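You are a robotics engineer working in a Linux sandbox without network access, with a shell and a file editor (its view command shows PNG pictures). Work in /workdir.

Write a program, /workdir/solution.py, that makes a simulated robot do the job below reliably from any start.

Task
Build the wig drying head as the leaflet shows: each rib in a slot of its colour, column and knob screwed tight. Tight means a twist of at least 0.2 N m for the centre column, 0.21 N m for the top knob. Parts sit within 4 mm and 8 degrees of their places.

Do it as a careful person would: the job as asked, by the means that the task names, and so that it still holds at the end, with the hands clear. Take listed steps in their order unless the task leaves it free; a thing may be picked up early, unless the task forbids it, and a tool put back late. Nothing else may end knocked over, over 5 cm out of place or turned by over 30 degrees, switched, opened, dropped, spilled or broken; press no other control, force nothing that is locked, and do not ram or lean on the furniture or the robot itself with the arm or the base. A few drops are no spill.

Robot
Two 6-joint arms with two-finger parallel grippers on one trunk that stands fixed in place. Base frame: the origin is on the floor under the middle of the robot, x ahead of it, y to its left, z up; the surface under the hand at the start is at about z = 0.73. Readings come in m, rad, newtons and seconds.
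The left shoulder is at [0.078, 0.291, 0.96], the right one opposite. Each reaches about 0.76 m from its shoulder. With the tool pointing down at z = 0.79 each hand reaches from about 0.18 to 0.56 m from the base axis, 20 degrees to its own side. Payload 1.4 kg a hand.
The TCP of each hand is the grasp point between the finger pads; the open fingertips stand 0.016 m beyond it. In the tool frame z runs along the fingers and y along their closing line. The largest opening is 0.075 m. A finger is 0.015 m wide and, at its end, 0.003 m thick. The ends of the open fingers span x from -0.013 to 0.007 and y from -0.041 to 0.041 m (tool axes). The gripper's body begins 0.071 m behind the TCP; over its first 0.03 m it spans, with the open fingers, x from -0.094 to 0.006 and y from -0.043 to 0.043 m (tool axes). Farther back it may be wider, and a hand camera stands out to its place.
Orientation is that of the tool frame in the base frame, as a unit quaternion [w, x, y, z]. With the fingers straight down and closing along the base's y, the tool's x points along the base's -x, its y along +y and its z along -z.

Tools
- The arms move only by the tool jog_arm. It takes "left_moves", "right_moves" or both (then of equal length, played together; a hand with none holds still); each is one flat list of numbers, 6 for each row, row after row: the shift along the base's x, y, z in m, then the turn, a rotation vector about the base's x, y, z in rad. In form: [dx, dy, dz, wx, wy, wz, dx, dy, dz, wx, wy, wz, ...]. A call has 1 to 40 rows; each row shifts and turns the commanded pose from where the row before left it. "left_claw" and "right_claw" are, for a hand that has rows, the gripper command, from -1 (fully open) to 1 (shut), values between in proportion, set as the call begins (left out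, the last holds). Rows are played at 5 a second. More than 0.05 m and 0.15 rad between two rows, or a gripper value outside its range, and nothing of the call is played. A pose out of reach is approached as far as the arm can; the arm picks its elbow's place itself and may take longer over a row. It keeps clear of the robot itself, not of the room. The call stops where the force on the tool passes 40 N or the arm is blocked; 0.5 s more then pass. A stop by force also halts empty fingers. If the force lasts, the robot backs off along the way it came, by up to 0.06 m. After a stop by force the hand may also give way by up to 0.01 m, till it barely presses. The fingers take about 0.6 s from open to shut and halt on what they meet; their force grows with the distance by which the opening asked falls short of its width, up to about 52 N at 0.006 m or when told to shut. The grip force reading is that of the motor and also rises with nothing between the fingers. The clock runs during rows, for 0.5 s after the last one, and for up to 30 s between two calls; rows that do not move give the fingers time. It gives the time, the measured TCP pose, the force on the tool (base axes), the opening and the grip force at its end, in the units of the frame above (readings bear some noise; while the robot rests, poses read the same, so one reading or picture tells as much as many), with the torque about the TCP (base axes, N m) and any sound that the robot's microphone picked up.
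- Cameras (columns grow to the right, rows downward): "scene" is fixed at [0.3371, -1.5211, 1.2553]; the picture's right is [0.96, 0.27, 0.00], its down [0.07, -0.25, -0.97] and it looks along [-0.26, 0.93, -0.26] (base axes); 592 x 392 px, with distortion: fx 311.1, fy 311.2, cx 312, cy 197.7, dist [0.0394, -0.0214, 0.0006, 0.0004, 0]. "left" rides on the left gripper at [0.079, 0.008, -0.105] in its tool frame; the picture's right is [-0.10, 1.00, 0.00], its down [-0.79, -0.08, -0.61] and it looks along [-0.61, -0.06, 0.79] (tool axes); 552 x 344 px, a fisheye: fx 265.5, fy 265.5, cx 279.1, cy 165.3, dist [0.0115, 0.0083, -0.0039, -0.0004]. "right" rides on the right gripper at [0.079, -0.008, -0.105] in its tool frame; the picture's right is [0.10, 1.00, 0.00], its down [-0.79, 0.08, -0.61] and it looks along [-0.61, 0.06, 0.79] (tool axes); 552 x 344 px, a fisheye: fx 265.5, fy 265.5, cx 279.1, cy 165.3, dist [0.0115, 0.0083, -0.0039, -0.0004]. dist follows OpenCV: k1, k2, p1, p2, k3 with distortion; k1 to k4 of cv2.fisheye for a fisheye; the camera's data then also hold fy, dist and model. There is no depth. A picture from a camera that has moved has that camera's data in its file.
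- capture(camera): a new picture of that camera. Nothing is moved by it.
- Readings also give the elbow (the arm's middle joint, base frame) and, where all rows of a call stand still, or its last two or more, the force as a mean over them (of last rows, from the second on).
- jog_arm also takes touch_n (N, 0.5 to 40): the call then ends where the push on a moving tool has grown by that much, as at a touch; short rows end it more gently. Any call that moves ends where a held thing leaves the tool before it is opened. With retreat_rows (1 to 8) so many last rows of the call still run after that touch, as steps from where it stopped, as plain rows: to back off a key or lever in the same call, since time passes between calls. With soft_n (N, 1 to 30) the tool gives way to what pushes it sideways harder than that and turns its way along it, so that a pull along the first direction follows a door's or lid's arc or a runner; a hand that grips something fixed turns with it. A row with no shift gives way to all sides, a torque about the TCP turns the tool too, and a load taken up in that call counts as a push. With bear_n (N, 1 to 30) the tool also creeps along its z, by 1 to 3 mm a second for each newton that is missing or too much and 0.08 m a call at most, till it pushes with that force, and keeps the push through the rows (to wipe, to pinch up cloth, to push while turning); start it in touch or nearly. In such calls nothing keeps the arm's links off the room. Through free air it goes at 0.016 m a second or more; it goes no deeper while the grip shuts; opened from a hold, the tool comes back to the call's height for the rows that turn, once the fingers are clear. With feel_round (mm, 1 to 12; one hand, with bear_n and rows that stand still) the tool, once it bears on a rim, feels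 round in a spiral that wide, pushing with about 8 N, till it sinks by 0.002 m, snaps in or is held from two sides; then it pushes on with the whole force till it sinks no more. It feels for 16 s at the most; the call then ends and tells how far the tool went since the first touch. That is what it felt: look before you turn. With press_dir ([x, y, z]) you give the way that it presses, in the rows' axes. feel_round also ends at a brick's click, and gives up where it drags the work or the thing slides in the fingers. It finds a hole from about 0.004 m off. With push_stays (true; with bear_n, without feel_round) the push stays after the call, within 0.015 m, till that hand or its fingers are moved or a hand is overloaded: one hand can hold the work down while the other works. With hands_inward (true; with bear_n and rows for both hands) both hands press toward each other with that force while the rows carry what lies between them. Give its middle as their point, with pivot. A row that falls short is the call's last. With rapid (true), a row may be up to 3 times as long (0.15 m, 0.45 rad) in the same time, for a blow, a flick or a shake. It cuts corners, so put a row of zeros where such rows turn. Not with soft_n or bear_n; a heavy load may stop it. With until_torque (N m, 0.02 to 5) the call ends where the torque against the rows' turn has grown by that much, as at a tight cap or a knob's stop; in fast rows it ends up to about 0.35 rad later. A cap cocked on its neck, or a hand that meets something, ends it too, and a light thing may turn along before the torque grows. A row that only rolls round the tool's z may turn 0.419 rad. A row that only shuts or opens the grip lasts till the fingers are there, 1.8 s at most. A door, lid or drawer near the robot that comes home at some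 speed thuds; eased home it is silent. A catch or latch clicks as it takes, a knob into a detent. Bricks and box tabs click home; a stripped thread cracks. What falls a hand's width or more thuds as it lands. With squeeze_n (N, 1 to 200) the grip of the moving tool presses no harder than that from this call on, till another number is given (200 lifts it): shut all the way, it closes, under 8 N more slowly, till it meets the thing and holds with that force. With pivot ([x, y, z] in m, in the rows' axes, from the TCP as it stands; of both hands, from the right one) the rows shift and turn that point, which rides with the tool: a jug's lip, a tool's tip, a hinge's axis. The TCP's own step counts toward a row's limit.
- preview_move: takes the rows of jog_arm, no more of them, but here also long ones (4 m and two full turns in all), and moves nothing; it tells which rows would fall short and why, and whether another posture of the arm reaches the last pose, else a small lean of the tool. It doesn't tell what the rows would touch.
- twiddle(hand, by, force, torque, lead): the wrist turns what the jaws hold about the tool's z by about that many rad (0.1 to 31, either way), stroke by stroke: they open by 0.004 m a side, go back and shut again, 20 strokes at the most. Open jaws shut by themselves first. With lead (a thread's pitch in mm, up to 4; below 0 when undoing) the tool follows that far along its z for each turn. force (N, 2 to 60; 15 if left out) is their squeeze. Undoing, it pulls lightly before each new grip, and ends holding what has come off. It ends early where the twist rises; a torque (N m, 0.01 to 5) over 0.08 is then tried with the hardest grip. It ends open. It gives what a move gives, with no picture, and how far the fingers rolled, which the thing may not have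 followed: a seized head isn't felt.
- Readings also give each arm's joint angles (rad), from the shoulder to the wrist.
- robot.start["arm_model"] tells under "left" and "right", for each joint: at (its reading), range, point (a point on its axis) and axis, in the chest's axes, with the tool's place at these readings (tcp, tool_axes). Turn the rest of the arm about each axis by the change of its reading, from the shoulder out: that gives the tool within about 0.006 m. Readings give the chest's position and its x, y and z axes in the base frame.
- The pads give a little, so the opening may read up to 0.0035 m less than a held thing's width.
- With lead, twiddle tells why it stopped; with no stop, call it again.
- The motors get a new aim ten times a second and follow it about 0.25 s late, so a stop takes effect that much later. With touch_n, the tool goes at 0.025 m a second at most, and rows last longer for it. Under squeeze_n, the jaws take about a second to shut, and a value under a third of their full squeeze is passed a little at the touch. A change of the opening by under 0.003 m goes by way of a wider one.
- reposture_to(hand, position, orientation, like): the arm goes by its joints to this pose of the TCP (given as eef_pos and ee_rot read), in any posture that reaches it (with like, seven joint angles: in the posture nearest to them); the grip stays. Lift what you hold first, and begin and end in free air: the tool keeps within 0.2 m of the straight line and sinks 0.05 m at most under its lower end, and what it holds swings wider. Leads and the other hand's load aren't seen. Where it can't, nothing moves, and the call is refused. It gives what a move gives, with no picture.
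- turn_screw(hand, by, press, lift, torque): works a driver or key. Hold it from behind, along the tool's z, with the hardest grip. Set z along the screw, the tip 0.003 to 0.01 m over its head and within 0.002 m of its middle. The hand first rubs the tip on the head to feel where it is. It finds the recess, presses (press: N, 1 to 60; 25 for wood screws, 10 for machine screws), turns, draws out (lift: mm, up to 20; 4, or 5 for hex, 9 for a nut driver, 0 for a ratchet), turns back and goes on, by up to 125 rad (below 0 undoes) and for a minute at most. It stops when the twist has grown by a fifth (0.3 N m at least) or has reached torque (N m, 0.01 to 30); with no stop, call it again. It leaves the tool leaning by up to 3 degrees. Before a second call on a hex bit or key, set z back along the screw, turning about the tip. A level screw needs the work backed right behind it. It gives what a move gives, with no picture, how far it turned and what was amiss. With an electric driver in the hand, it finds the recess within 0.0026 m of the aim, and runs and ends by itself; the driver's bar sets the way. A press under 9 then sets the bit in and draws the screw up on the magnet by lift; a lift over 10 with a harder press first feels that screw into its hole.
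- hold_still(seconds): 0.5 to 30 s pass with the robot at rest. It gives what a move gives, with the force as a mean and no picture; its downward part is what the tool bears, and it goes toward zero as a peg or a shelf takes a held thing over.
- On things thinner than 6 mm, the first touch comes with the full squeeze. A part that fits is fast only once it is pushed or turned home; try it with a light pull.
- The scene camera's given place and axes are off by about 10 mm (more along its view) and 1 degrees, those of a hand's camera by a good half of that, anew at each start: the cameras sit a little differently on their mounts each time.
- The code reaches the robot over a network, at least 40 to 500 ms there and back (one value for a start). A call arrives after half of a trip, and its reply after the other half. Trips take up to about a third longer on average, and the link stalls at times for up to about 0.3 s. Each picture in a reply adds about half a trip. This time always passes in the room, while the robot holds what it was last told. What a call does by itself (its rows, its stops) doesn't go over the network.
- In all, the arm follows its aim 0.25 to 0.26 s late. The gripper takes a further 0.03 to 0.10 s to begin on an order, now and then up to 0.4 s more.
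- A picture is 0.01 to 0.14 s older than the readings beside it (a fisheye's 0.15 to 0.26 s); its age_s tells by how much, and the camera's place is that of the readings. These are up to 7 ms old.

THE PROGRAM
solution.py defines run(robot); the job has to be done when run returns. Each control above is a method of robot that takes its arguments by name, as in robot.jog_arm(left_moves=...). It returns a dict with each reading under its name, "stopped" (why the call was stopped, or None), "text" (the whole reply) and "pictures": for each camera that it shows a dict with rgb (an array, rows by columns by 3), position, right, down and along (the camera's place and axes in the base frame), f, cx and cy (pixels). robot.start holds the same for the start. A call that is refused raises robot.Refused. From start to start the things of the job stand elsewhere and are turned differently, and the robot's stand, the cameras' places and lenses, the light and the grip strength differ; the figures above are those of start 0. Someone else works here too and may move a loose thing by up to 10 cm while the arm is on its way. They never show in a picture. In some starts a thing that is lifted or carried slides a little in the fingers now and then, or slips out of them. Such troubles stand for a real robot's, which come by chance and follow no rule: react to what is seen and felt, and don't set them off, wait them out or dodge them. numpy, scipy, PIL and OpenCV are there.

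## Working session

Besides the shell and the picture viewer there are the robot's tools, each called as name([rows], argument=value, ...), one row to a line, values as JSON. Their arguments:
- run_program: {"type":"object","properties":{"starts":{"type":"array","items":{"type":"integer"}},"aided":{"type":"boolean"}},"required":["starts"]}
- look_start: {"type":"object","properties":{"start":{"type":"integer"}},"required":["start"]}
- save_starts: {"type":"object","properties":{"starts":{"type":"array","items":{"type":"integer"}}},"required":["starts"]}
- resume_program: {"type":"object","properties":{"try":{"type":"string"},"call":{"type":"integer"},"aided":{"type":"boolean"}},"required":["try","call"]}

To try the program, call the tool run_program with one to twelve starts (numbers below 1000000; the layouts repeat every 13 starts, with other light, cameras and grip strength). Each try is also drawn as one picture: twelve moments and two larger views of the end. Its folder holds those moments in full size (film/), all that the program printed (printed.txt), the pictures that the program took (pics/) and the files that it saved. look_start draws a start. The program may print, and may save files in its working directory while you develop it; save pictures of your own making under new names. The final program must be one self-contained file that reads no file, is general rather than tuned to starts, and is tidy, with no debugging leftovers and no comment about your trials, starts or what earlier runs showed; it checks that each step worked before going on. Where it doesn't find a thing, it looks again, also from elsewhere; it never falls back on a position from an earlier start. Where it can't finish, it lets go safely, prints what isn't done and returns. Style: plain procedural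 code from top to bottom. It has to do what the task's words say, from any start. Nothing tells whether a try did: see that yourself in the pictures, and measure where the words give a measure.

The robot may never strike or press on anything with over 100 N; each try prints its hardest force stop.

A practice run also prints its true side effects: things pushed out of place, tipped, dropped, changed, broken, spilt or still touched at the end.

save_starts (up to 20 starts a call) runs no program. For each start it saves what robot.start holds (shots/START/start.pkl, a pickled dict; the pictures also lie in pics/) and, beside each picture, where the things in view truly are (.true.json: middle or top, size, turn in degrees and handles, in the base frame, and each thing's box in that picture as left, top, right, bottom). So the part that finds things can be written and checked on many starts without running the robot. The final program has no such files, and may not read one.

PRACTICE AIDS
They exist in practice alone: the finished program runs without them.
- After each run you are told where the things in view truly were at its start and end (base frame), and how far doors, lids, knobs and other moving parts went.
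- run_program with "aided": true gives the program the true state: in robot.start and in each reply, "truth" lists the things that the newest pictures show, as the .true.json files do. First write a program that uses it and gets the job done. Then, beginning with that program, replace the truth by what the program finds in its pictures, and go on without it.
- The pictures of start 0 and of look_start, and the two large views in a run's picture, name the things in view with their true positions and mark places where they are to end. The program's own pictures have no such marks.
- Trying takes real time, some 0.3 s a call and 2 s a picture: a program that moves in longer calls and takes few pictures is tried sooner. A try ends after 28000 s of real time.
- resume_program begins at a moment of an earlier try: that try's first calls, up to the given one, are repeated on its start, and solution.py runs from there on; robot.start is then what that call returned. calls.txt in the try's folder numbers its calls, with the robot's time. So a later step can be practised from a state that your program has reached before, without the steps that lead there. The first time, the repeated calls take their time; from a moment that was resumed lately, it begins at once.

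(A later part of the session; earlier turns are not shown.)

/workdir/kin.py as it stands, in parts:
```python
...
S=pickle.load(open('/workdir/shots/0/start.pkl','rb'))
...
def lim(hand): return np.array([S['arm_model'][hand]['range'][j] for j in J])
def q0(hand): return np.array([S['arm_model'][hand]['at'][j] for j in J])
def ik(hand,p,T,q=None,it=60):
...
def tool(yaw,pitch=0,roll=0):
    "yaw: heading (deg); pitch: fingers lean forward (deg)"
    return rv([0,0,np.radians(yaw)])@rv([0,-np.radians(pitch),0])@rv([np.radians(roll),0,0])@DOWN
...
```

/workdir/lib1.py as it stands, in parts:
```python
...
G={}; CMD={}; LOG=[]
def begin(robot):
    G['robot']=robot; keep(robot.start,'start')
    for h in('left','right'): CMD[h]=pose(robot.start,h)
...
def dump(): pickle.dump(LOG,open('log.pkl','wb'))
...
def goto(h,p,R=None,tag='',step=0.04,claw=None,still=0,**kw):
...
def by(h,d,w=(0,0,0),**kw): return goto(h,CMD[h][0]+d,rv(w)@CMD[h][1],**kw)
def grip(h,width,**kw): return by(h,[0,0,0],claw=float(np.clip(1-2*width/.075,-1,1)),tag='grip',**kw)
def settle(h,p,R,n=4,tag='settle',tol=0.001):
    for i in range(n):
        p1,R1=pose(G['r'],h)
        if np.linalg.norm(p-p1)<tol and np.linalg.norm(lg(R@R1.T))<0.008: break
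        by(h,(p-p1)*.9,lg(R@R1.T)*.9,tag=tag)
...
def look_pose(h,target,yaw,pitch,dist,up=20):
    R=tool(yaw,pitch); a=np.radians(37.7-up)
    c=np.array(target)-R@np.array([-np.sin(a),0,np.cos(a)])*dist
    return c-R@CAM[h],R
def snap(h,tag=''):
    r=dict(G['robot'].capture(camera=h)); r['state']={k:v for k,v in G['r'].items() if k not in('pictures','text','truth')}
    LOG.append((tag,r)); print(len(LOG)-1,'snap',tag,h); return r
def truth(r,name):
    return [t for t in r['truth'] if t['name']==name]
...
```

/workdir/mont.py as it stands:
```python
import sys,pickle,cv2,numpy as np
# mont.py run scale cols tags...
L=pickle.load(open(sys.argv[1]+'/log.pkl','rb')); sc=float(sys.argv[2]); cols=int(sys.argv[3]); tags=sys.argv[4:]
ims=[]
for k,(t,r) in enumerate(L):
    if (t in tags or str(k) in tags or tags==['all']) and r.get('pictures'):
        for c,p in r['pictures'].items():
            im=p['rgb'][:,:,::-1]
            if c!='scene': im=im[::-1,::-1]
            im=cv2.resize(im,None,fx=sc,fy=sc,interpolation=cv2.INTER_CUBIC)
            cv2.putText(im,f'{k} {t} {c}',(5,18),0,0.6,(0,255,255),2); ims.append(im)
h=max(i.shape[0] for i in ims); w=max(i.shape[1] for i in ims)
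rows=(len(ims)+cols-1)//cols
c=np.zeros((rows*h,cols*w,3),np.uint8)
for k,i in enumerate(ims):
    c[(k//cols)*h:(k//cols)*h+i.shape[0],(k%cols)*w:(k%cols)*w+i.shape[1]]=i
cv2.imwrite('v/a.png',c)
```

View /workdir/v/b.png

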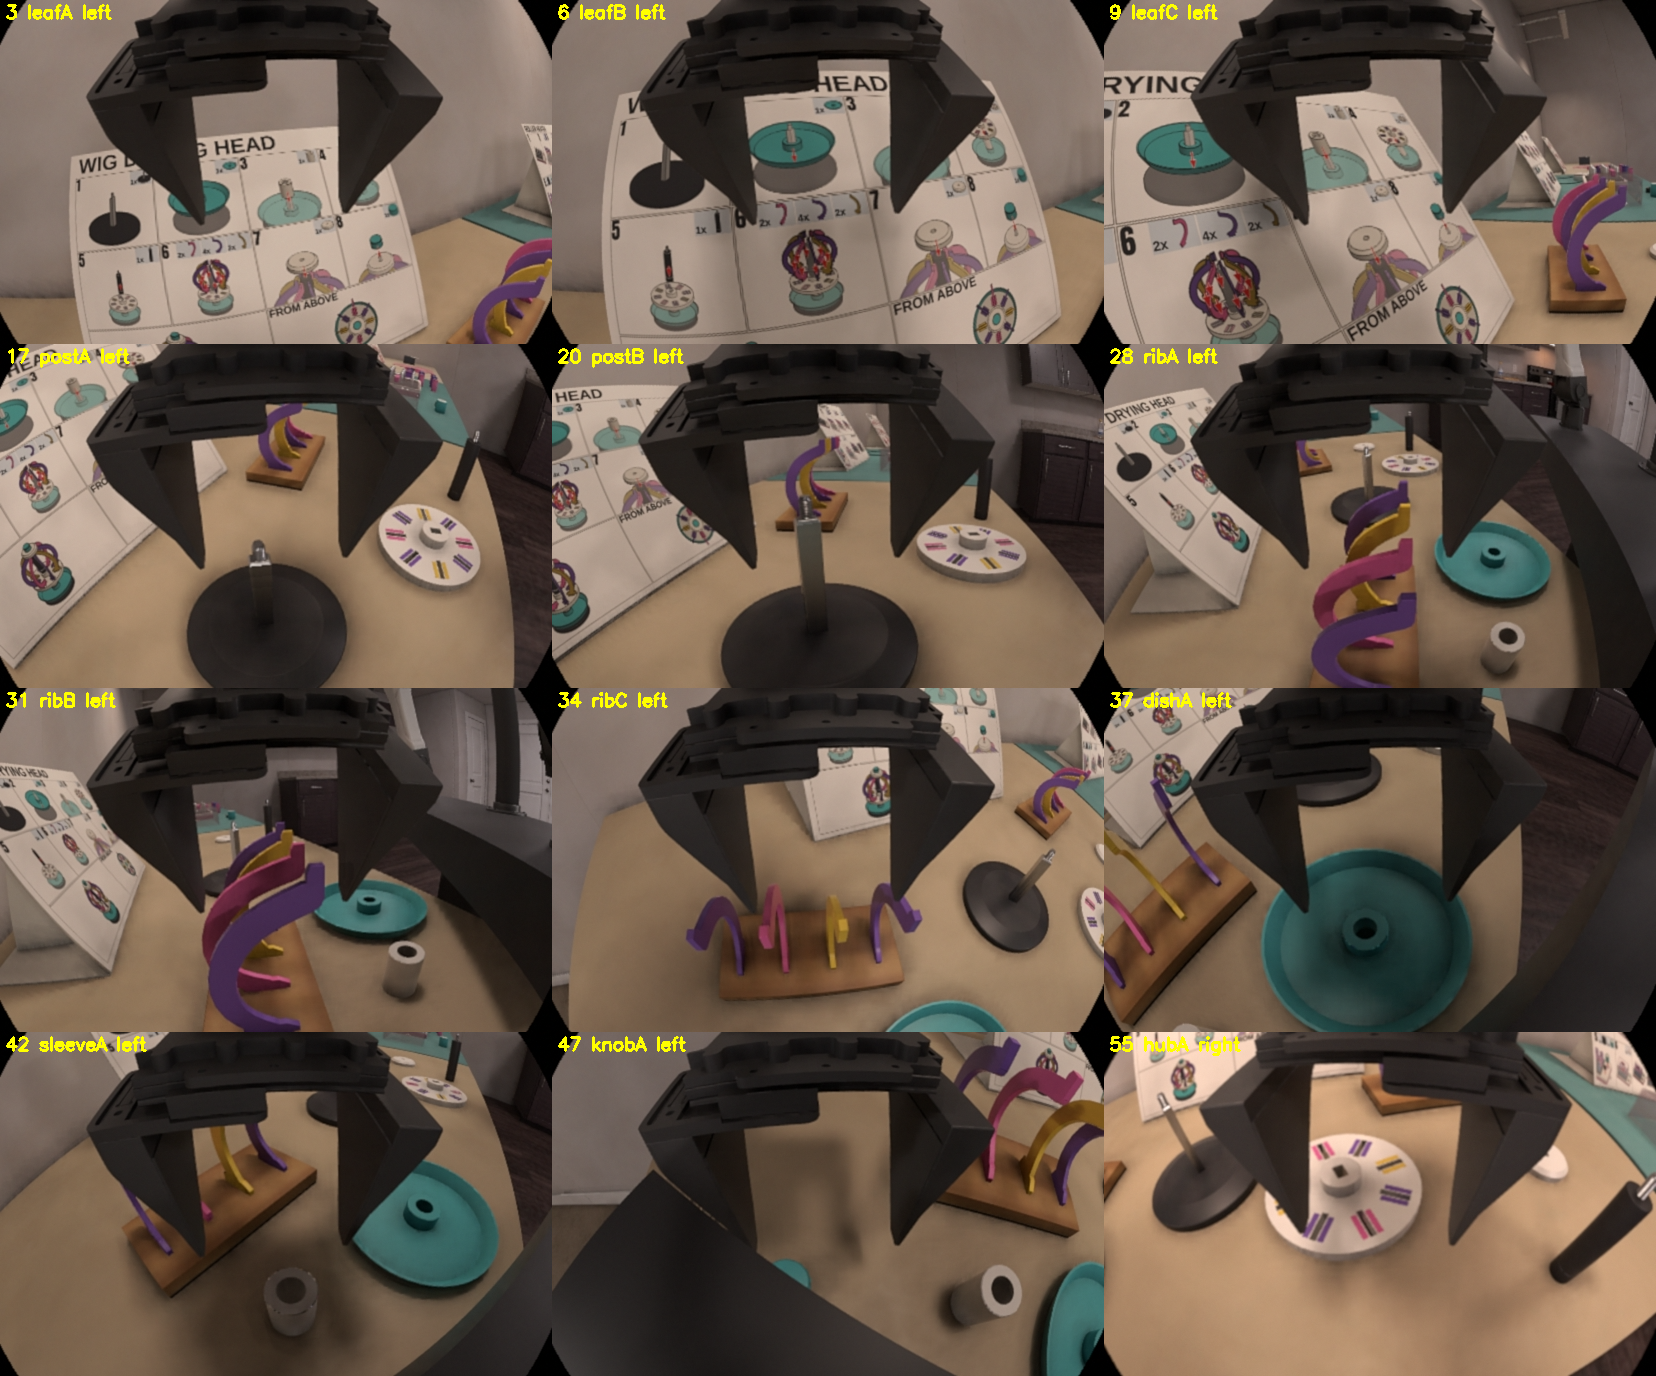

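View /workdir/v/a.png

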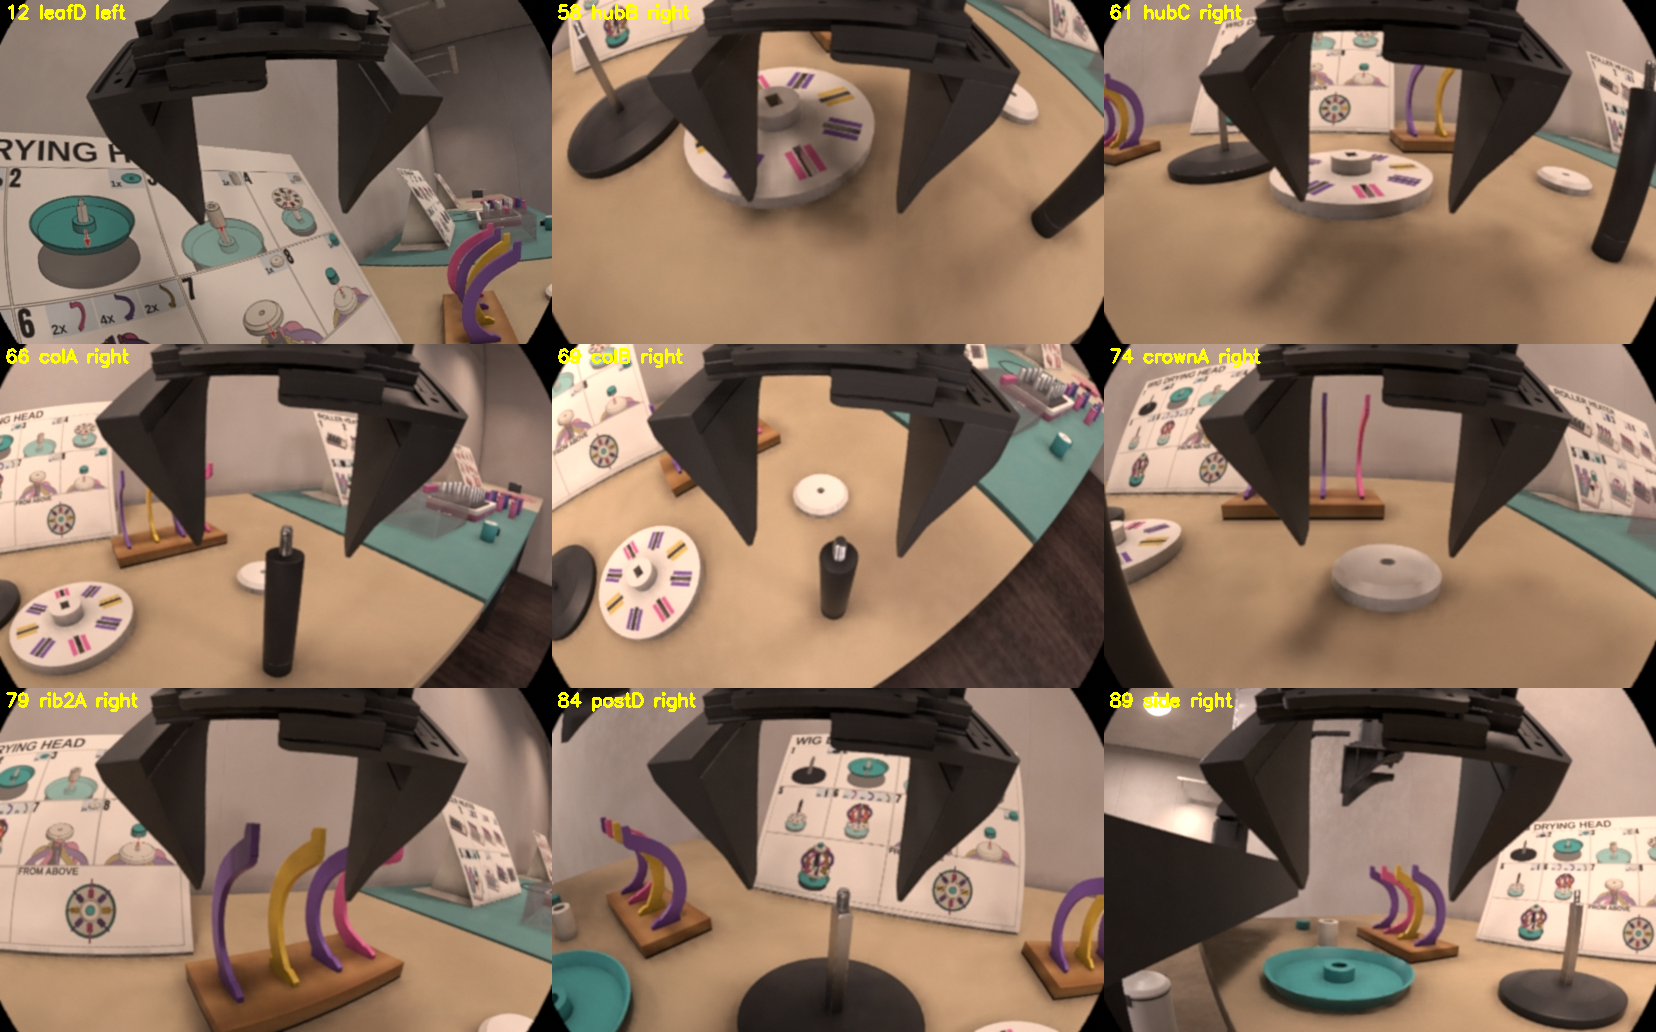

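```bash
cd /workdir; cat > plan2.py <<'E'
from kin import *
print(lim('left')); print(q0('left'))
m=S['arm_model']['left']
for k in m: print(k, np.round(m[k],4).tolist())
for W in [(0.32,0.02),(0.33,0.0),(0.30,0.05)]:
  for h,sg in(('left',-1),('right',1)):
    for pitch in (10,20,30,45):
        out=[]
        q=None
        for hd in np.arange(-22.5,181,22.5):
            a=np.radians(sg*hd); ok=''
            for (rr,z,dp) in((0.075,0.855,0),(0.095,0.89,-8)):
                p=np.array([W[0]-rr*np.cos(a),W[1]-rr*np.sin(a),z])
                q,e=ik(h,p,tool(sg*hd,pitch+dp),q,it=150)
                L=lim(h); mg=np.minimum(q-L[:,0],L[:,1]-q)
                ok+= ('%d'%min(9,mg.min()*20) if e<1e-3 else 'x')
            out.append('%g:%s'%(hd,ok))
        print(W,h,pitch,*out)
E
python3 plan2.py
```

```text
[[-2.58309  3.01942]
 [-1.53589  2.05949]
 [ 0.03491  3.05433]
 [-1.53589  1.53589]
 [ 0.03491  3.10669]
 [-2.05949  2.05949]]
[0.49166 0.18309 1.55491 1.39906 1.57481 0.48782]
at [0.4917, 0.1831, 0.0, 1.5549, 1.3991, 1.5748, 0.4878]
range [[-2.5831, 3.0194], [-1.5359, 2.0595], [0.0, 0.0], [0.0349, 3.0543], [-1.5359, 1.5359], [0.0349, 3.1067], [-2.0595, 2.0595]]
point [[0.06, 0.3, -0.0409], [0.0776, 0.2905, 0.0], [0.0776, 0.2905, 0.0], [0.12, 0.2679, 0.2596], [0.3417, 0.1491, 0.278], [0.3769, 0.1303, 0.2042], [0.3423, 0.149, 0.1687]]
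axis [[0.0, 0.0, -1.0], [0.4722, 0.8815, 0.0], [0.0, 0.0, 0.0], [0.4722, 0.8815, 0.0], [0.4722, 0.8815, 0.0], [0.8815, -0.4722, 0.0047], [-0.006, -0.0013, 1.0]]Traceback (most recent call last):
  File "/workdir/plan2.py", line 4, in <module>
    for k in m: print(k, np.round(m[k],4).tolist())
                         ~~~~~~~~^^^^^^^^
    return _wrapfunc(a, 'round', decimals=decimals, out=out)
    return _wrapit(obj, method, *args, **kwds)
    result = getattr(arr, method)(*args, **kwds)
numpy._core._exceptions._UFuncOutputCastingError: Cannot cast ufunc 'multiply' output from dtype('float64') to dtype('bool') with casting rule 'same_kind'
```

```bash
cd /workdir; sed -i 's/np.round(m\[k\],4).tolist()/m[k]/' plan2.py; time python3 plan2.py | tail -n +12
```

```text
slides [False, False, False, False, False, False, False]
tcp [0.299, 0.1493, 0.0374]
tool_axes [[-1.0, 0.0038, -0.006], [0.0038, 1.0, 0.0013], [0.006, 0.0013, -1.0]]
(0.32, 0.02) left 10 -22.5:99 0:99 22.5:99 45:99 67.5:99 90:99 112.5:99 135:77 157.5:x0 180:xx
(0.32, 0.02) left 20 -22.5:99 0:99 22.5:99 45:99 67.5:99 90:99 112.5:99 135:55 157.5:xx 180:xx
(0.32, 0.02) left 30 -22.5:99 0:99 22.5:99 45:99 67.5:99 90:99 112.5:99 135:34 157.5:xx 180:xx
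(0.32, 0.02) left 45 -22.5:77 0:99 22.5:99 45:79 67.5:99 90:99 112.5:99 135:x0 157.5:xx 180:xx
(0.32, 0.02) right 10 -22.5:98 0:99 22.5:99 45:99 67.5:99 90:99 112.5:99 135:88 157.5:11 180:xx
(0.32, 0.02) right 20 -22.5:98 0:99 22.5:99 45:99 67.5:99 90:99 112.5:99 135:77 157.5:x0 180:xx
(0.32, 0.02) right 30 -22.5:98 0:99 22.5:99 45:99 67.5:99 90:99 112.5:99 135:55 157.5:xx 180:xx
(0.32, 0.02) right 45 -22.5:67 0:99 22.5:99 45:99 67.5:99 90:99 112.5:99 135:12 157.5:xx 180:xx
(0.33, 0.0) left 10 -22.5:99 0:99 22.5:99 45:99 67.5:99 90:99 112.5:99 135:78 157.5:00 180:xx
(0.33, 0.0) left 20 -22.5:99 0:99 22.5:99 45:99 67.5:99 90:99 112.5:99 135:66 157.5:xx 180:xx
(0.33, 0.0) left 30 -22.5:99 0:99 22.5:99 45:99 67.5:99 90:99 112.5:99 135:44 157.5:xx 180:xx
(0.33, 0.0) left 45 -22.5:78 0:99 22.5:99 45:89 67.5:99 90:99 112.5:99 135:01 157.5:xx 180:xx
(0.33, 0.0) right 10 -22.5:99 0:99 22.5:99 45:99 67.5:99 90:99 112.5:99 135:78 157.5:00 180:xx
(0.33, 0.0) right 20 -22.5:99 0:99 22.5:99 45:99 67.5:99 90:99 112.5:99 135:66 157.5:xx 180:xx
(0.33, 0.0) right 30 -22.5:99 0:99 22.5:99 45:99 67.5:99 90:99 112.5:99 135:44 157.5:xx 180:xx
(0.33, 0.0) right 45 -22.5:78 0:99 22.5:99 45:89 67.5:99 90:99 112.5:99 135:01 157.5:xx 180:xx
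(0.3, 0.05) left 10 -22.5:99 0:99 22.5:99 45:99 67.5:99 90:99 112.5:99 135:66 157.5:xx 180:xx
(0.3, 0.05) left 20 -22.5:99 0:99 22.5:99 45:99 67.5:99 90:99 112.5:99 135:45 157.5:xx 180:xx
(0.3, 0.05) left 30 -22.5:99 0:99 22.5:99 45:99 67.5:99 90:99 112.5:99 135:23 157.5:xx 180:xx
(0.3, 0.05) left 45 -22.5:67 0:99 22.5:79 45:58 67.5:79 90:99 112.5:78 135:xx 157.5:xx 180:xx
(0.3, 0.05) right 10 -22.5:97 0:99 22.5:99 45:99 67.5:99 90:99 112.5:99 135:97 157.5:23 180:xx
(0.3, 0.05) right 20 -22.5:97 0:99 22.5:99 45:99 67.5:99 90:99 112.5:99 135:97 157.5:11 180:xx
(0.3, 0.05) right 30 -22.5:76 0:99 22.5:99 45:99 67.5:99 90:99 112.5:99 135:76 157.5:x0 180:xx
(0.3, 0.05) right 45 -22.5:45 0:99 22.5:99 45:99 67.5:99 90:99 112.5:99 135:44 157.5:xx 180:xx
real	0m16.834s
user	0m16.950s
sys	0m0.092s
```

```bash
cd /workdir; cat lib1.py > solution.py; cat >> solution.py <<'E'
def run(robot):
    begin(robot); t0=time.time()
    try: body(robot)
    finally: dump()
def pick(h,p,R,w=0.075,sq=30,up=0.1,off=(0,0,0)):
    p=np.array(p)
    goto(h,p+[0,0,up],R,claw=1-2*w/.075); snap(h,'pre')
    goto(h,p+[0,0,0.006],R); settle(h,p,R,n=2)
    grip(h,0,squeeze_n=sq,still=4); snap(h,'held')
    by(h,[0,0,up])
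def put(h,p,R,up=0.1):
    p=np.array(p)
    goto(h,p+[0,0,up],R); goto(h,p+[0,0,0.004],R); grip(h,0.075); by(h,[0,0,up])
def body(robot):
    # rib
    a=np.radians(20); d=np.array([np.cos(a),np.sin(a),0])
    p=np.array([0.379,0.252,0.736+0.103])+d*0.003
    pick('left',p,tool(20,0),w=0.03,sq=200,up=0.07)
    snap('left','ribin')
    goto('left',[0.36,0.08,0.98],tool(-45,0)); snap('left','ribin')
    for hd,z in((45,0.93),(45,0.89),(80,0.9)):
        goto('right',*look_pose('right',[0.36,0.08,z],hd,35,0.19,17)); snap('right','ribside')
    goto('right',[0.3,-0.2,1.0],tool(0,0))
    goto('left',p+[0,0,0.07],tool(20,0)); goto('left',p+[0,0,0.02],tool(20,0)); snap('left','ribback')
    settle('left',p+[0,0,0.016],tool(20,0),n=2)
    by('left',[0,0,-0.028],step=0.005); snap('left','ribback'); print(truth(G['r'],'medium rib'))
    grip('left',0.03); by('left',[0,0,0.1])
    # left-hand parts
    def show(h,o,sg,tag,dz):
        goto(o,[0.3,-sg*0.25,1.0],tool(0,20))
        goto(h,[0.33,sg*0.12,1.0],tool(-sg*40,20)); goto(h,[0.36,sg*0.05,1.0],tool(-sg*80,75))
        c=np.array([0.36,sg*0.05,1.0])+tool(-sg*80,75)[:,2]*dz
        goto(o,*look_pose(o,c,sg*85,62,0.2,12)); snap(o,tag)
        goto(o,*look_pose(o,c,sg*50,50,0.2,12)); snap(o,tag)
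        goto(o,[0.3,-sg*0.25,1.0],tool(0,20))
        goto(h,[0.33,sg*0.14,1.0],tool(-sg*20,10))
    p=[0.254,0.158,0.75]; pick('left',p,tool(-40,10)); show('left','right',1,'dishU',0.02); put('left',p,tool(-40,10))
    p=[0.177,0.419,0.749]; goto('left',[0.25,0.4,0.98],tool(30,0)); pick('left',p,tool(60,0),up=0.2); show('left','right',1,'knobU',0.02)
    goto('left',[0.25,0.4,0.98],tool(30,0)); put('left',p,tool(60,0),up=0.2); goto('left',[0.3,0.25,1.0],tool(0,20))
    p=[0.471,-0.155,0.76]; pick('right',p,tool(20,10),up=0.16); show('right','left',-1,'hubU',0.03); put('right',p,tool(20,10),up=0.16)
    p=[0.519,-0.297,0.82]; pick('right',p,tool(0,15),up=0.13); show('right','left',-1,'colU',0.09); put('right',[0.46,-0.33,0.82],tool(0,15),up=0.13)
    p=[0.655,-0.273,0.747]; pick('right',p,tool(5,40),up=0.2); show('right','left',-1,'crownU',0.02)
    goto('right',[0.36,-0.05,1.0],tool(80,110)); goto('left',*look_pose('left',[0.36,-0.03,1.0],-85,62,0.2,12)); snap('left','crownU')
E
```

```text
(no output)
```

run_program(starts=[0], aided=true)

```text
start 0: the program ran to its end; ended at 199 s after 131 calls; force stops 0; side effects: dh crown is still touched; picture: runs/008_start0/film.png
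truly, at the start (base frame, m): iron foot middle [0.476, 0.07, 0.786], turned -19.0 degrees; drip dish middle [0.254, 0.158, 0.739], turned -55.0 degrees; neck sleeve middle [0.234, 0.305, 0.75], turned -81.0 degrees; slotted hub middle [0.471, -0.155, 0.743], turned -39.0 degrees; narrow rib middle [0.359, 0.293, 0.8], turned 20.0 degrees; medium rib middle [0.332, 0.379, 0.8], turned 20.0 degrees; wide rib middle [0.352, 0.339, 0.8], turned 20.0 degrees; medium rib middle [0.379, 0.252, 0.8], turned 20.0 degrees; narrow rib middle [0.721, -0.094, 0.8], turned 43.0 degrees; medium rib middle [0.693, -0.058, 0.8], turned 43.0 degrees; wide rib middle [0.789, -0.153, 0.8], turned 43.0 degrees; medium rib middle [0.755, -0.124, 0.8], turned 43.0 degrees; crown ring middle [0.66, -0.273, 0.736], turned -22.0 degrees; centre column middle [0.519, -0.297, 0.791], turned -68.0 degrees; top knob middle [0.177, 0.419, 0.739], turned -21.0 degrees; rib holder middle [0.358, 0.317, 0.739], turned -70.0 degrees
truly, at the end (base frame, m): iron foot middle [0.476, 0.07, 0.786], turned -19.0 degrees; drip dish middle [0.254, 0.166, 0.739], turned -60.0 degrees; neck sleeve middle [0.234, 0.305, 0.75], turned -81.0 degrees; slotted hub middle [0.474, -0.155, 0.743], turned -35.0 degrees; narrow rib middle [0.358, 0.293, 0.8], turned 20.0 degrees; medium rib middle [0.332, 0.379, 0.8], turned 20.0 degrees; wide rib middle [0.352, 0.339, 0.8], turned 20.0 degrees; medium rib middle [0.379, 0.252, 0.8], turned 19.0 degrees; narrow rib middle [0.721, -0.094, 0.8], turned 43.0 degrees; medium rib middle [0.693, -0.058, 0.8], turned 43.0 degrees; wide rib middle [0.789, -0.153, 0.8], turned 43.0 degrees; medium rib middle [0.755, -0.124, 0.8], turned 43.0 degrees; crown ring middle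 [0.365, -0.049, 0.997], turned 27.0 degrees; centre column middle [0.466, -0.331, 0.791], turned -68.0 degrees; top knob middle [0.177, 0.419, 0.739], turned -21.0 degrees; rib holder middle [0.358, 0.317, 0.739], turned -70.0 degrees
605 -0.3305  0.944 ] d [  0.5  -0.5 -10. ] [-0.4  1.6  0.1] F [2.6, -0.7, -1.0] T [-0.03, -0.06, 0.04] op 0.0748 0.1 
112  right t 166.4 p [ 0.6517 -0.2759  0.9519] d [-3.3 -2.9  4.9] [-0.5  0.4 -0.2] F [-10.5, -0.4, -2.9] T [-0.04, 0.01, 0.05] op 0.0748 0.1 
113 snap pre right
114  right t 168.4 p [ 0.661  -0.2749  0.7626] d [ 6.  -1.9  9.6] [-0.4 -0.4 -0. ] F [-4.1, -0.2, 2.9] T [-0.01, 0.09, -0.02] op 0.0748 0.1 
115 settle right t 169.3 p [ 0.6574 -0.2732  0.7505] d [ 7.8 -1.9 11.5] [-0.5 -0.5  0.2] F [4.0, -0.9, 2.8] T [-0.12, 0.09, 0.0] op 0.0748 0.0 
116 settle right t 170.5 p [ 0.657  -0.2736  0.7497] d [ 9.6 -2.5 13.9] [-0.6 -1.2  0.2] F [-5.9, -0.8, 5.2] T [-0.21, -0.03, -0.05] op 0.0747 0.0 
117 grip right t 172.6 p [ 0.6573 -0.2741  0.7501] d [ 9.9 -3.  14.3] [-0.6 -1.3  0.1] F [0.6, 0.3, 3.2] T [-0.08, 0.06, 0.07] op 0.0664 30.5 
118 snap held right
119  right t 174.6 p [ 0.6485 -0.274   0.9199] d [  1.1  -2.9 -15.9] [-0.7  2.1 -0.1] F [-3.8, 0.1, -2.9] T [-0.02, -0.08, 0.0] op 0.0664 31.1 
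120  left t 175.5 p [0.1768 0.4213 1.0313] d [-123.2  171.3   31.3] [-0.3  6.3 73.3] F [-1.3, -0.9, -2.1] T [0.0, 0.0, -0.07] op 0.075 0.0 
121  right t 177.9 p [ 0.3362 -0.1184  0.998 ] d [ 6.2  1.6 -2. ] [-0.1  0.3  0.2] F [-0.3, 0.0, -0.8] T [0.07, -0.07, 0.08] op 0.0664 30.5 
122  right t 180.7 p [ 0.3625 -0.0497  1.0021] d [2.5 0.3 2.1] [-0.9  0.1 -0.2] F [-1.0, -0.5, 1.7] T [-0.05, 0.07, -0.08] op 0.0664 30.5 
123  left t 184.2 p [0.2262 0.2123 1.0552] d [-123.1  174.2   31.9] [ 1.5 49.7 55.7] F [-0.1, 1.1, 2.5] T [0.01, 0.13, 0.03] op 0.075 0.1 
124 snap crownU left
125  left t 186.1 p [0.1947 0.1845 1.0662] d [-122.3  172.7   29. ] [-19.4  32.   63.4] F [-0.9, 1.5, -3.2] T [-0.03, -0.04, -0.08] op 0.075 0.0 
126 snap crownU left
127  left t 188.7 p [0.1754 0.4188 1.0321] d [-124.6  168.8   32.1] [-0.6  6.2 73.5] F [-0.3, -1.2, -0.5] T [-0.05, 0.0, -0.05] op 0.075 0.1 
128  right t 191.8 p [ 0.3308 -0.1405  0.9994] d [ 0.8 -0.5 -0.6] [0.2 0.4 0.3] F [-3.8, -4.0, -3.3] T [0.06, -0.03, 0.06] op 0.0664 31.2 
129  right t 195.5 p [ 0.36   -0.0597  1.0033] d [ 0.  -9.7  3.3] [-10.5   7.8  -5.9] F [0.2, 1.3, 2.2] T [-0.03, 0.04, -0.06] op 0.0664 31.2  right hand out of reach, approached as far as the arm can: row 15 (row 15: joint 4 at its end (1 is at the shoulder); short by 0.006 m and 0.122 rad)
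130  left t 198.8 p [0.2223 0.2151 1.0623] d [-123.6  176.    33.8] [ 1.2 49.5 55.7] F [-0.5, 0.7, 1.6] T [0.06, 0.09, 0.07] op 0.075 0.1 
131 snap crownU left
```

```bash
cd /workdir; ls runs
```

```text
002_start0
003_start0
004_start0
005_start0
006_start0
007_start0
008_start0
```

```bash
cd /workdir; grep -v snap runs/008_start0/printed.txt | cut -c1-330 | awk 'NR<=75' | cut -c1-260 | grep -n -v "^$" | sed -n 1,62p; python3 mont.py runs/008_start0 1 3 pre held ribin ribside ribback dishU; python3 - <<'E'
import cv2
im=cv2.imread('/workdir/v/a.png'); print(im.shape); cv2.imwrite('/workdir/v/b.png',im[:344*4])
E
```

```text
1:1  left t 1.5 p [0.3798 0.2517 0.9095] d [-2.  -1.3  0.5] [ 0.1  0.5 -0.1] F [-3.9, 0.9, -0.6] T [-0.01, 0.03, 0.04] op 0.03 0.2 
2:3  left t 2.8 p [0.3854 0.2516 0.849 ] d [ 3.6 -1.4  4. ] [ 0.  -0.7  0. ] F [1.4, -0.4, 1.8] T [0.0, 0.05, -0.04] op 0.03 0.0 
3:4 settle left t 3.7 p [0.3811 0.2525 0.8396] d [ 2.5 -1.8  3.6] [-0.  -0.5  0.1] F [0.3, -1.0, 1.4] T [0.03, 0.04, 0.03] op 0.03 0.0 
4:5 settle left t 4.6 p [0.3811 0.2531 0.8384] d [ 1.9 -1.7  2.9] [-0.1 -0.5  0.2] F [-0.9, -0.4, 1.7] T [0.05, 0.02, 0.01] op 0.03 0.1 
5:6 grip left t 6.9 p [0.3809 0.2532 0.8383] d [ 1.7 -1.6  2.8] [-0.  -0.5  0.2] F [0.5, -0.7, 1.4] T [0.0, 0.03, 0.01] op 0.0042 52.2 
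6:8  left t 8.3 p [0.3765 0.255  0.8993] d [-2.7  0.2 -6.2] [-0.   0.9  0.2] F [-2.0, 0.2, -2.4] T [-0.01, -0.05, 0.06] op 0.0042 52.6 
7:10  left t 11.1 p [0.3588 0.0801 0.9809] d [-1.2  0.1  0.9] [-0.1 -0.1  0.6] F [-6.0, 4.1, -4.0] T [-0.05, -0.01, 0.05] op 0.0042 52.0 
8:12  right t 12.8 p [ 0.3119 -0.0681  0.9974] d [ -19.8 -131.1    1. ] [ -8.4  21.1 -27.7] F [-2.8, -2.7, -1.7] T [0.02, 0.08, 0.01] op 0.075 0.0  right hand out of reach, approached as far as the arm can: row 4 (row 4: the arm would meet the other arm; short b
9:14  right t 14.0 p [ 0.3248 -0.057   0.9736] d [  -6.9 -120.    17.2] [ -4.6  18.4 -27.2] F [2.1, 1.3, 6.7] T [0.53, -0.43, -0.04] op 0.0749 0.1 
10:16  right t 16.0 p [ 0.3291 -0.0785  0.9682] d [ -17.5 -128.4    1.8] [-18.4  11.2 -27.5] F [-4.2, -2.1, -2.1] T [-0.02, -0.06, -0.04] op 0.075 0.0 
11:18  right t 18.8 p [ 0.2993 -0.2546  0.989 ] d [ -0.7 -54.6 -11. ] [-3.2 10.8 -4. ] F [4.4, 1.7, 1.4] T [0.01, -0.07, 0.01] op 0.075 0.1  right hand out of reach, approached as far as the arm can: row 9 (row 9: joint 4 at its end (1 is at the shoulder); short 
12:19  left t 21.4 p [0.3811 0.2525 0.9049] d [-0.7 -0.5 -4.1] [ 0.5  0.6 -0.8] F [1.2, -1.5, -0.9] T [0.0, 0.03, -0.03] op 0.0042 52.6 
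13:20  left t 22.5 p [0.3828 0.253  0.8617] d [ 1.  -0.   2.7] [ 0.4 -0.9 -0.5] F [0.0, -0.4, 1.4] T [-0.03, 0.08, 0.03] op 0.0042 52.2 
14:22 settle left t 23.8 p [0.3816 0.2535 0.8554] d [0.7 0.5 2.4] [ 0.2 -0.7 -0.3] F [-2.3, -0.6, 1.9] T [0.04, -0.03, 0.04] op 0.0042 52.0 
15:23  left t 25.6 p [0.3818 0.2534 0.8378] d [ 0.9  0.4 12.8] [ 0.2 -0.3 -0.2] F [3.2, 0.0, 8.5] T [0.15, -0.03, 0.04] op 0.0042 52.1 
16:[{'name': 'medium rib', 'centre': [0.332, 0.379, 0.8], 'size': [0.066, 0.005, 0.129], 'yaw': 20.0, 'tilt': 0, 'foot_top_z': [0.736, 0.865]}, {'name': 'medium rib', 'centre': [0.379, 0.252, 0.801], 'size': [0.066, 0.005, 0.129], 'yaw': 19.0, 'tilt': 1, 'foot_to
17:25 grip left t 27.5 p [0.3814 0.2533 0.8385] d [ 0.5  0.3 13.5] [ 0.3 -0.3 -0.3] F [0.1, -0.2, 0.8] T [0.01, 0.0, -0.03] op 0.0302 0.1 
18:26  left t 28.8 p [0.3795 0.2542 0.9178] d [-1.4  1.2 -7.2] [ 0.3  1.2 -0.2] F [-2.4, -0.4, -2.7] T [0.01, -0.05, -0.01] op 0.0302 0.1 
19:27  left t 31.2 p [0.2547 0.1565 0.8504] d [ 0.7 -1.5  0.4] [0.3 0.7 0.6] F [2.9, -1.8, 0.4] T [-0.01, 0.08, 0.03] op 0.0747 0.0 
20:29  left t 32.8 p [0.2557 0.1563 0.7634] d [ 1.7 -1.7  7.4] [-0.5 -0.4  0.3] F [0.6, -0.6, 2.3] T [0.03, 0.07, 0.01] op 0.0747 0.1  left hand out of reach, approached as far as the arm can: row 3 (row 3: the arm would meet the robot's body; short by 0.005 m an
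21:30 settle left t 33.7 p [0.2549 0.1565 0.7623] d [ 2.4 -3.  18.4] [-0.7 -0.7  0.6] F [-0.2, -0.5, 1.9] T [0.0, 0.04, 0.03] op 0.0747 0.1  left hand out of reach, approached as far as the arm can: row 1 (row 1: the arm would meet the robot's body; short by 0.01
22:31 settle left t 34.6 p [0.2549 0.1566 0.7623] d [ 3.2 -4.3 29.4] [-0.9 -0.9  0.9] F [0.2, -0.4, 1.5] T [0.01, 0.0, 0.02] op 0.0747 0.0  left hand out of reach, approached as far as the arm can: row 1 (row 1: the arm would meet the robot's body; short by 0.012
23:32 grip left t 38.1 p [0.2539 0.1575 0.7604] d [ 2.2 -3.4 27.5] [-0.9 -0.8  0.5] F [-0.1, 0.8, 0.6] T [-0.04, -0.01, -0.01] op 0.0316 30.2 
24:34  left t 40.2 p [0.2507 0.1611 0.855 ] d [-1.   0.2 22.1] [-0.1  0.2  0.6] F [-2.3, 1.2, -2.1] T [-0.04, -0.03, 0.02] op 0.012 0.0 
25:35  right t 41.1 p [ 0.2967 -0.2559  0.9882] d [ -3.3  -5.9 -11.8] [-2.6 30.8 -4.7] F [-3.9, -1.1, -1.7] T [0.0, -0.02, -0.01] op 0.075 0.0 stopped in row 1 (left hand): the held thing left the tool; the commanded pose is now the measured one stopped in row 1 
26:36  left t 42.8 p [0.3301 0.119  1.0228] d [ 0.1 -1.  22.8] [-0.2  0.   0.7] F [-4.1, 2.4, -3.4] T [-0.05, -0.06, 0.06] op 0.0001 10.3 
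27:37  left t 45.5 p [0.3606 0.0481 1.0271] d [ 0.6 -1.9 27.1] [0.  0.3 0.2] F [-1.4, -0.7, -0.3] T [0.05, 0.02, 0.11] op 0.0001 10.4 
28:38  right t 49.1 p [ 0.3517 -0.0391  1.0242] d [ 2.4 -1.   0.9] [-0.6 -0.  -0.7] F [-2.6, -1.6, -0.1] T [-0.08, 0.03, -0.06] op 0.075 0.0 
29:40  right t 51.1 p [ 0.3194 -0.0124  1.034 ] d [ 2.4 -0.6 -3.2] [-0.   0.   0.4] F [1.2, 0.9, 0.5] T [0.01, 0.0, 0.07] op 0.075 0.0 
30:42  right t 53.7 p [ 0.3017 -0.2466  0.9991] d [ 1.7  3.4 -0.9] [0.2 0.1 0.6] F [-4.4, -0.3, -3.2] T [0.0, -0.04, -0.01] op 0.075 0.2 
31:43  left t 56.8 p [0.3295 0.14   1.0221] d [-0.5  0.  22.1] [-0.7 -0.1  0.3] F [-0.4, 0.7, -1.0] T [-0.03, -0.04, 0.0] op 0.0001 10.7 
32:44  left t 58.5 p [0.2565 0.1601 0.8724] d [ 2.5  2.1 22.4] [0.4 0.4 1.5] F [2.9, -1.1, 0.1] T [0.08, 0.05, 0.02] op 0.0001 10.2 
33:45  left t 59.8 p [0.2575 0.1573 0.7812] d [ 3.5 -0.7 27.2] [-0.3 -0.5  1.3] F [1.1, 0.9, 1.9] T [0.06, 0.09, -0.01] op 0.0001 10.1 
34:46 grip left t 61.1 p [0.2566 0.1569 0.7803] d [ 2.6 -1.1 26.3] [-0.3 -0.4  1.1] F [0.1, 0.5, 1.2] T [0.01, -0.02, 0.03] op 0.0749 0.0 
35:47  left t 62.4 p [0.2523 0.1608 0.8735] d [-1.7  2.8 19.5] [0.5 0.6 0.8] F [-1.0, 0.5, -2.5] T [-0.03, -0.01, 0.02] op 0.0749 0.0 
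36:48  left t 65.1 p [0.2495 0.3961 1.0011] d [-0.5 -3.9 21.1] [-0.4 -0.3  0. ] F [-3.3, -2.5, -2.9] T [0.01, -0.08, 0.0] op 0.0749 0.1 
37:49  left t 66.8 p [0.1794 0.4169 0.973 ] d [ 2.4 -2.1 24. ] [-0.3  0.1 -0.1] F [-0.5, -0.9, 0.0] T [-0.05, -0.05, -0.04] op 0.0749 0.0 
38:51  left t 68.3 p [0.1786 0.4191 0.8795] d [1.600e+00 1.000e-01 1.245e+02] [ 0.5 -0.6  0.2] F [0.6, 0.9, 1.6] T [-0.04, 0.0, 0.0] op 0.0749 0.1  left hand out of reach, approached as far as the arm can: row 3 (row 3: the arm would meet the robot's body; short 
39:52 settle left t 69.2 p [0.1785 0.419  0.8794] d [2.900e+00 1.000e-01 2.418e+02] [ 1.  -1.2  0.3] F [0.2, 0.3, 1.7] T [-0.03, 0.03, -0.01] op 0.0749 0.0  left hand out of reach, approached as far as the arm can: row 1 (row 1: the arm would meet the robot's bod
40:53 settle left t 70.1 p [0.1785 0.419  0.8794] d [4.300e+00 1.000e-01 3.592e+02] [ 1.4 -1.8  0.4] F [0.7, -0.7, 2.0] T [-0.04, 0.06, -0.05] op 0.0749 0.1  left hand out of reach, approached as far as the arm can: row 1 (row 1: the arm would meet the robot's bo
41:54 grip left t 74.4 p [0.1775 0.418  0.8773] d [  3.3  -0.9 357.1] [ 1.  -1.3  0.8] F [0.1, 1.3, 0.3] T [-0.01, 0.0, -0.01] op 0.0001 39.8 
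42:56  left t 76.2 p [0.1745 0.418  1.0255] d [ 3.000e-01 -9.000e-01  3.053e+02] [ 1.1 -1.4  0.8] F [-1.9, -2.7, -3.4] T [0.06, -0.04, 0.03] op 0.0001 39.4  left hand out of reach, approached as far as the arm can: row 4 (row 4: joint 4 at its end (1 is at the sh
43:57  right t 77.1 p [ 0.3028 -0.2473  0.9999] d [ 2.8  2.7 -0.1] [ 0.3 -0.1  0.3] F [-0.8, -0.3, -1.5] T [0.03, -0.03, 0.05] op 0.075 0.0 
44:58  left t 78.0 p [0.1753 0.4178 1.0269] d [-154.7  297.8   26.9] [-4.2 21.9 99.1] F [-1.3, -0.7, -2.6] T [0.04, -0.02, 0.01] op 0.0001 40.1  left hand out of reach, approached as far as the arm can: row 1 (row 1: joint 4 at its end (1 is at the shoulder); sho
45:59  left t 78.9 p [0.178  0.4149 1.0264] d [-182.   364.9   26.4] [ 15.   92.  112.1] F [0.9, -0.1, -0.2] T [0.03, -0.01, 0.05] op 0.0001 40.3  left hand out of reach, approached as far as the arm can: row 1 (row 1: joint 4 at its end (1 is at the shoulder); s
46:60  right t 82.2 p [ 0.3485 -0.042   1.0202] d [-0.8 -3.9 -3.1] [-0.6  0.5 -0.7] F [-4.1, -1.9, -1.5] T [-0.09, 0.11, -0.05] op 0.075 0.1 
47:62  right t 84.2 p [ 0.321  -0.0125  1.0347] d [ 4.  -0.7 -2.5] [ 0.1 -0.2  0.2] F [-0.4, -2.3, -2.3] T [0.02, -0.04, 0.08] op 0.075 0.1 
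48:64  right t 86.7 p [ 0.3016 -0.2471  0.9975] d [ 1.6  2.9 -2.5] [ 0.3 -0.   0.8] F [-3.3, -0.2, -3.4] T [0.02, -0.09, -0.01] op 0.075 0.0 
49:65  left t 88.5 p [0.1674 0.4441 1.0241] d [-162.6  304.1   24.1] [16.8  9.8 97.1] F [-0.1, -0.1, 0.4] T [-0.07, -0.04, 0.0] op 0.0001 40.2  left hand out of reach, approached as far as the arm can: row 5 (row 5: joint 4 at its end (1 is at the shoulder); shor
50:66  left t 90.0 p [0.1278 0.5733 1.0126] d [-122.2  173.3   32.6] [18.8 17.2 69. ] F [-1.9, -4.6, -2.3] T [0.03, -0.04, -0.03] op 0.0001 40.0  left hand out of reach, approached as far as the arm can: row 4 (row 4: joint 4 at its end (1 is at the shoulder); sh
51:67  left t 91.8 p [0.0532 0.5904 0.9818] d [-123.8  171.4   32.8] [ 7.7 25.  68.7] F [-0.2, -0.2, -0.2] T [-0.02, 0.07, -0.06] op 0.0001 40.3 
52:68  left t 93.5 p [0.0529 0.5988 0.7898] d [-124.1  179.8   36.8] [ 8.4 24.3 69.6] F [-0.6, -0.3, 2.7] T [-0.08, 0.04, -0.05] op 0.0001 40.2 
53:69 grip left t 94.8 p [0.0529 0.5966 0.7874] d [-124.1  177.6   34.4] [ 8.2 24.6 69.5] F [-0.9, 0.2, 0.9] T [-0.02, 0.03, -0.05] op 0.075 0.0 
54:70  left t 96.7 p [0.0541 0.5931 0.9769] d [-122.9  174.1   23.9] [ 7.1 25.6 69.4] F [0.6, -2.7, -2.8] T [0.09, 0.03, 0.02] op 0.075 0.1 
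55:71  left t 99.2 p [0.1788 0.4274 1.0322] d [-121.2  177.4   32.2] [ 0.1  5.6 74.4] F [0.7, 2.9, 0.9] T [0.06, -0.02, -0.01] op 0.075 0.0 
56:72  right t 101.2 p [ 0.4726 -0.1584  0.9217] d [ 1.6 -3.4  1.7] [-0.1 -0.4 -0.7] F [-0.8, -0.3, -1.0] T [-0.03, -0.04, -0.07] op 0.075 0.1 
57:74  right t 103.0 p [ 0.4791 -0.1542  0.7731] d [8.1 0.8 7.1] [-0.1 -0.6 -0.4] F [0.2, -0.7, 1.5] T [-0.04, 0.08, -0.04] op 0.075 0.0 
58:75 settle right t 103.9 p [ 0.4709 -0.1557  0.7601] d [7.2 0.  5.9] [-0.1 -0.7 -0.7] F [-3.5, -1.0, 1.6] T [0.03, 0.03, -0.03] op 0.075 0.0 
59:76 grip right t 107.3 p [ 0.4708 -0.1548  0.7594] d [7.1 0.9 5.2] [-0.  -0.6 -0.2] F [-1.5, -1.3, 2.9] T [0.07, -0.04, -0.05] op 0.0357 30.0 
60:78  right t 109.3 p [ 0.4652 -0.156   0.9001] d [  1.5  -0.3 -14.1] [-0.9  2.  -0.1] F [3.6, 1.1, -2.8] T [0.01, -0.05, -0.04] op 0.0357 30.4 
61:79  left t 110.2 p [0.1785 0.4266 1.032 ] d [-121.5  176.6   32. ] [ 0.2  5.7 74.3] F [0.6, 2.3, 1.3] T [0.04, -0.01, 0.03] op 0.075 0.0 
62:80  right t 111.9 p [ 0.3337 -0.1218  0.9935] d [ 3.7 -1.8 -6.5] [-0.7  0.7 -0.7] F [3.3, 2.7, 1.5] T [0.0, -0.05, -0.01] op 0.0352 28.0 
(2408, 1656, 3)
```

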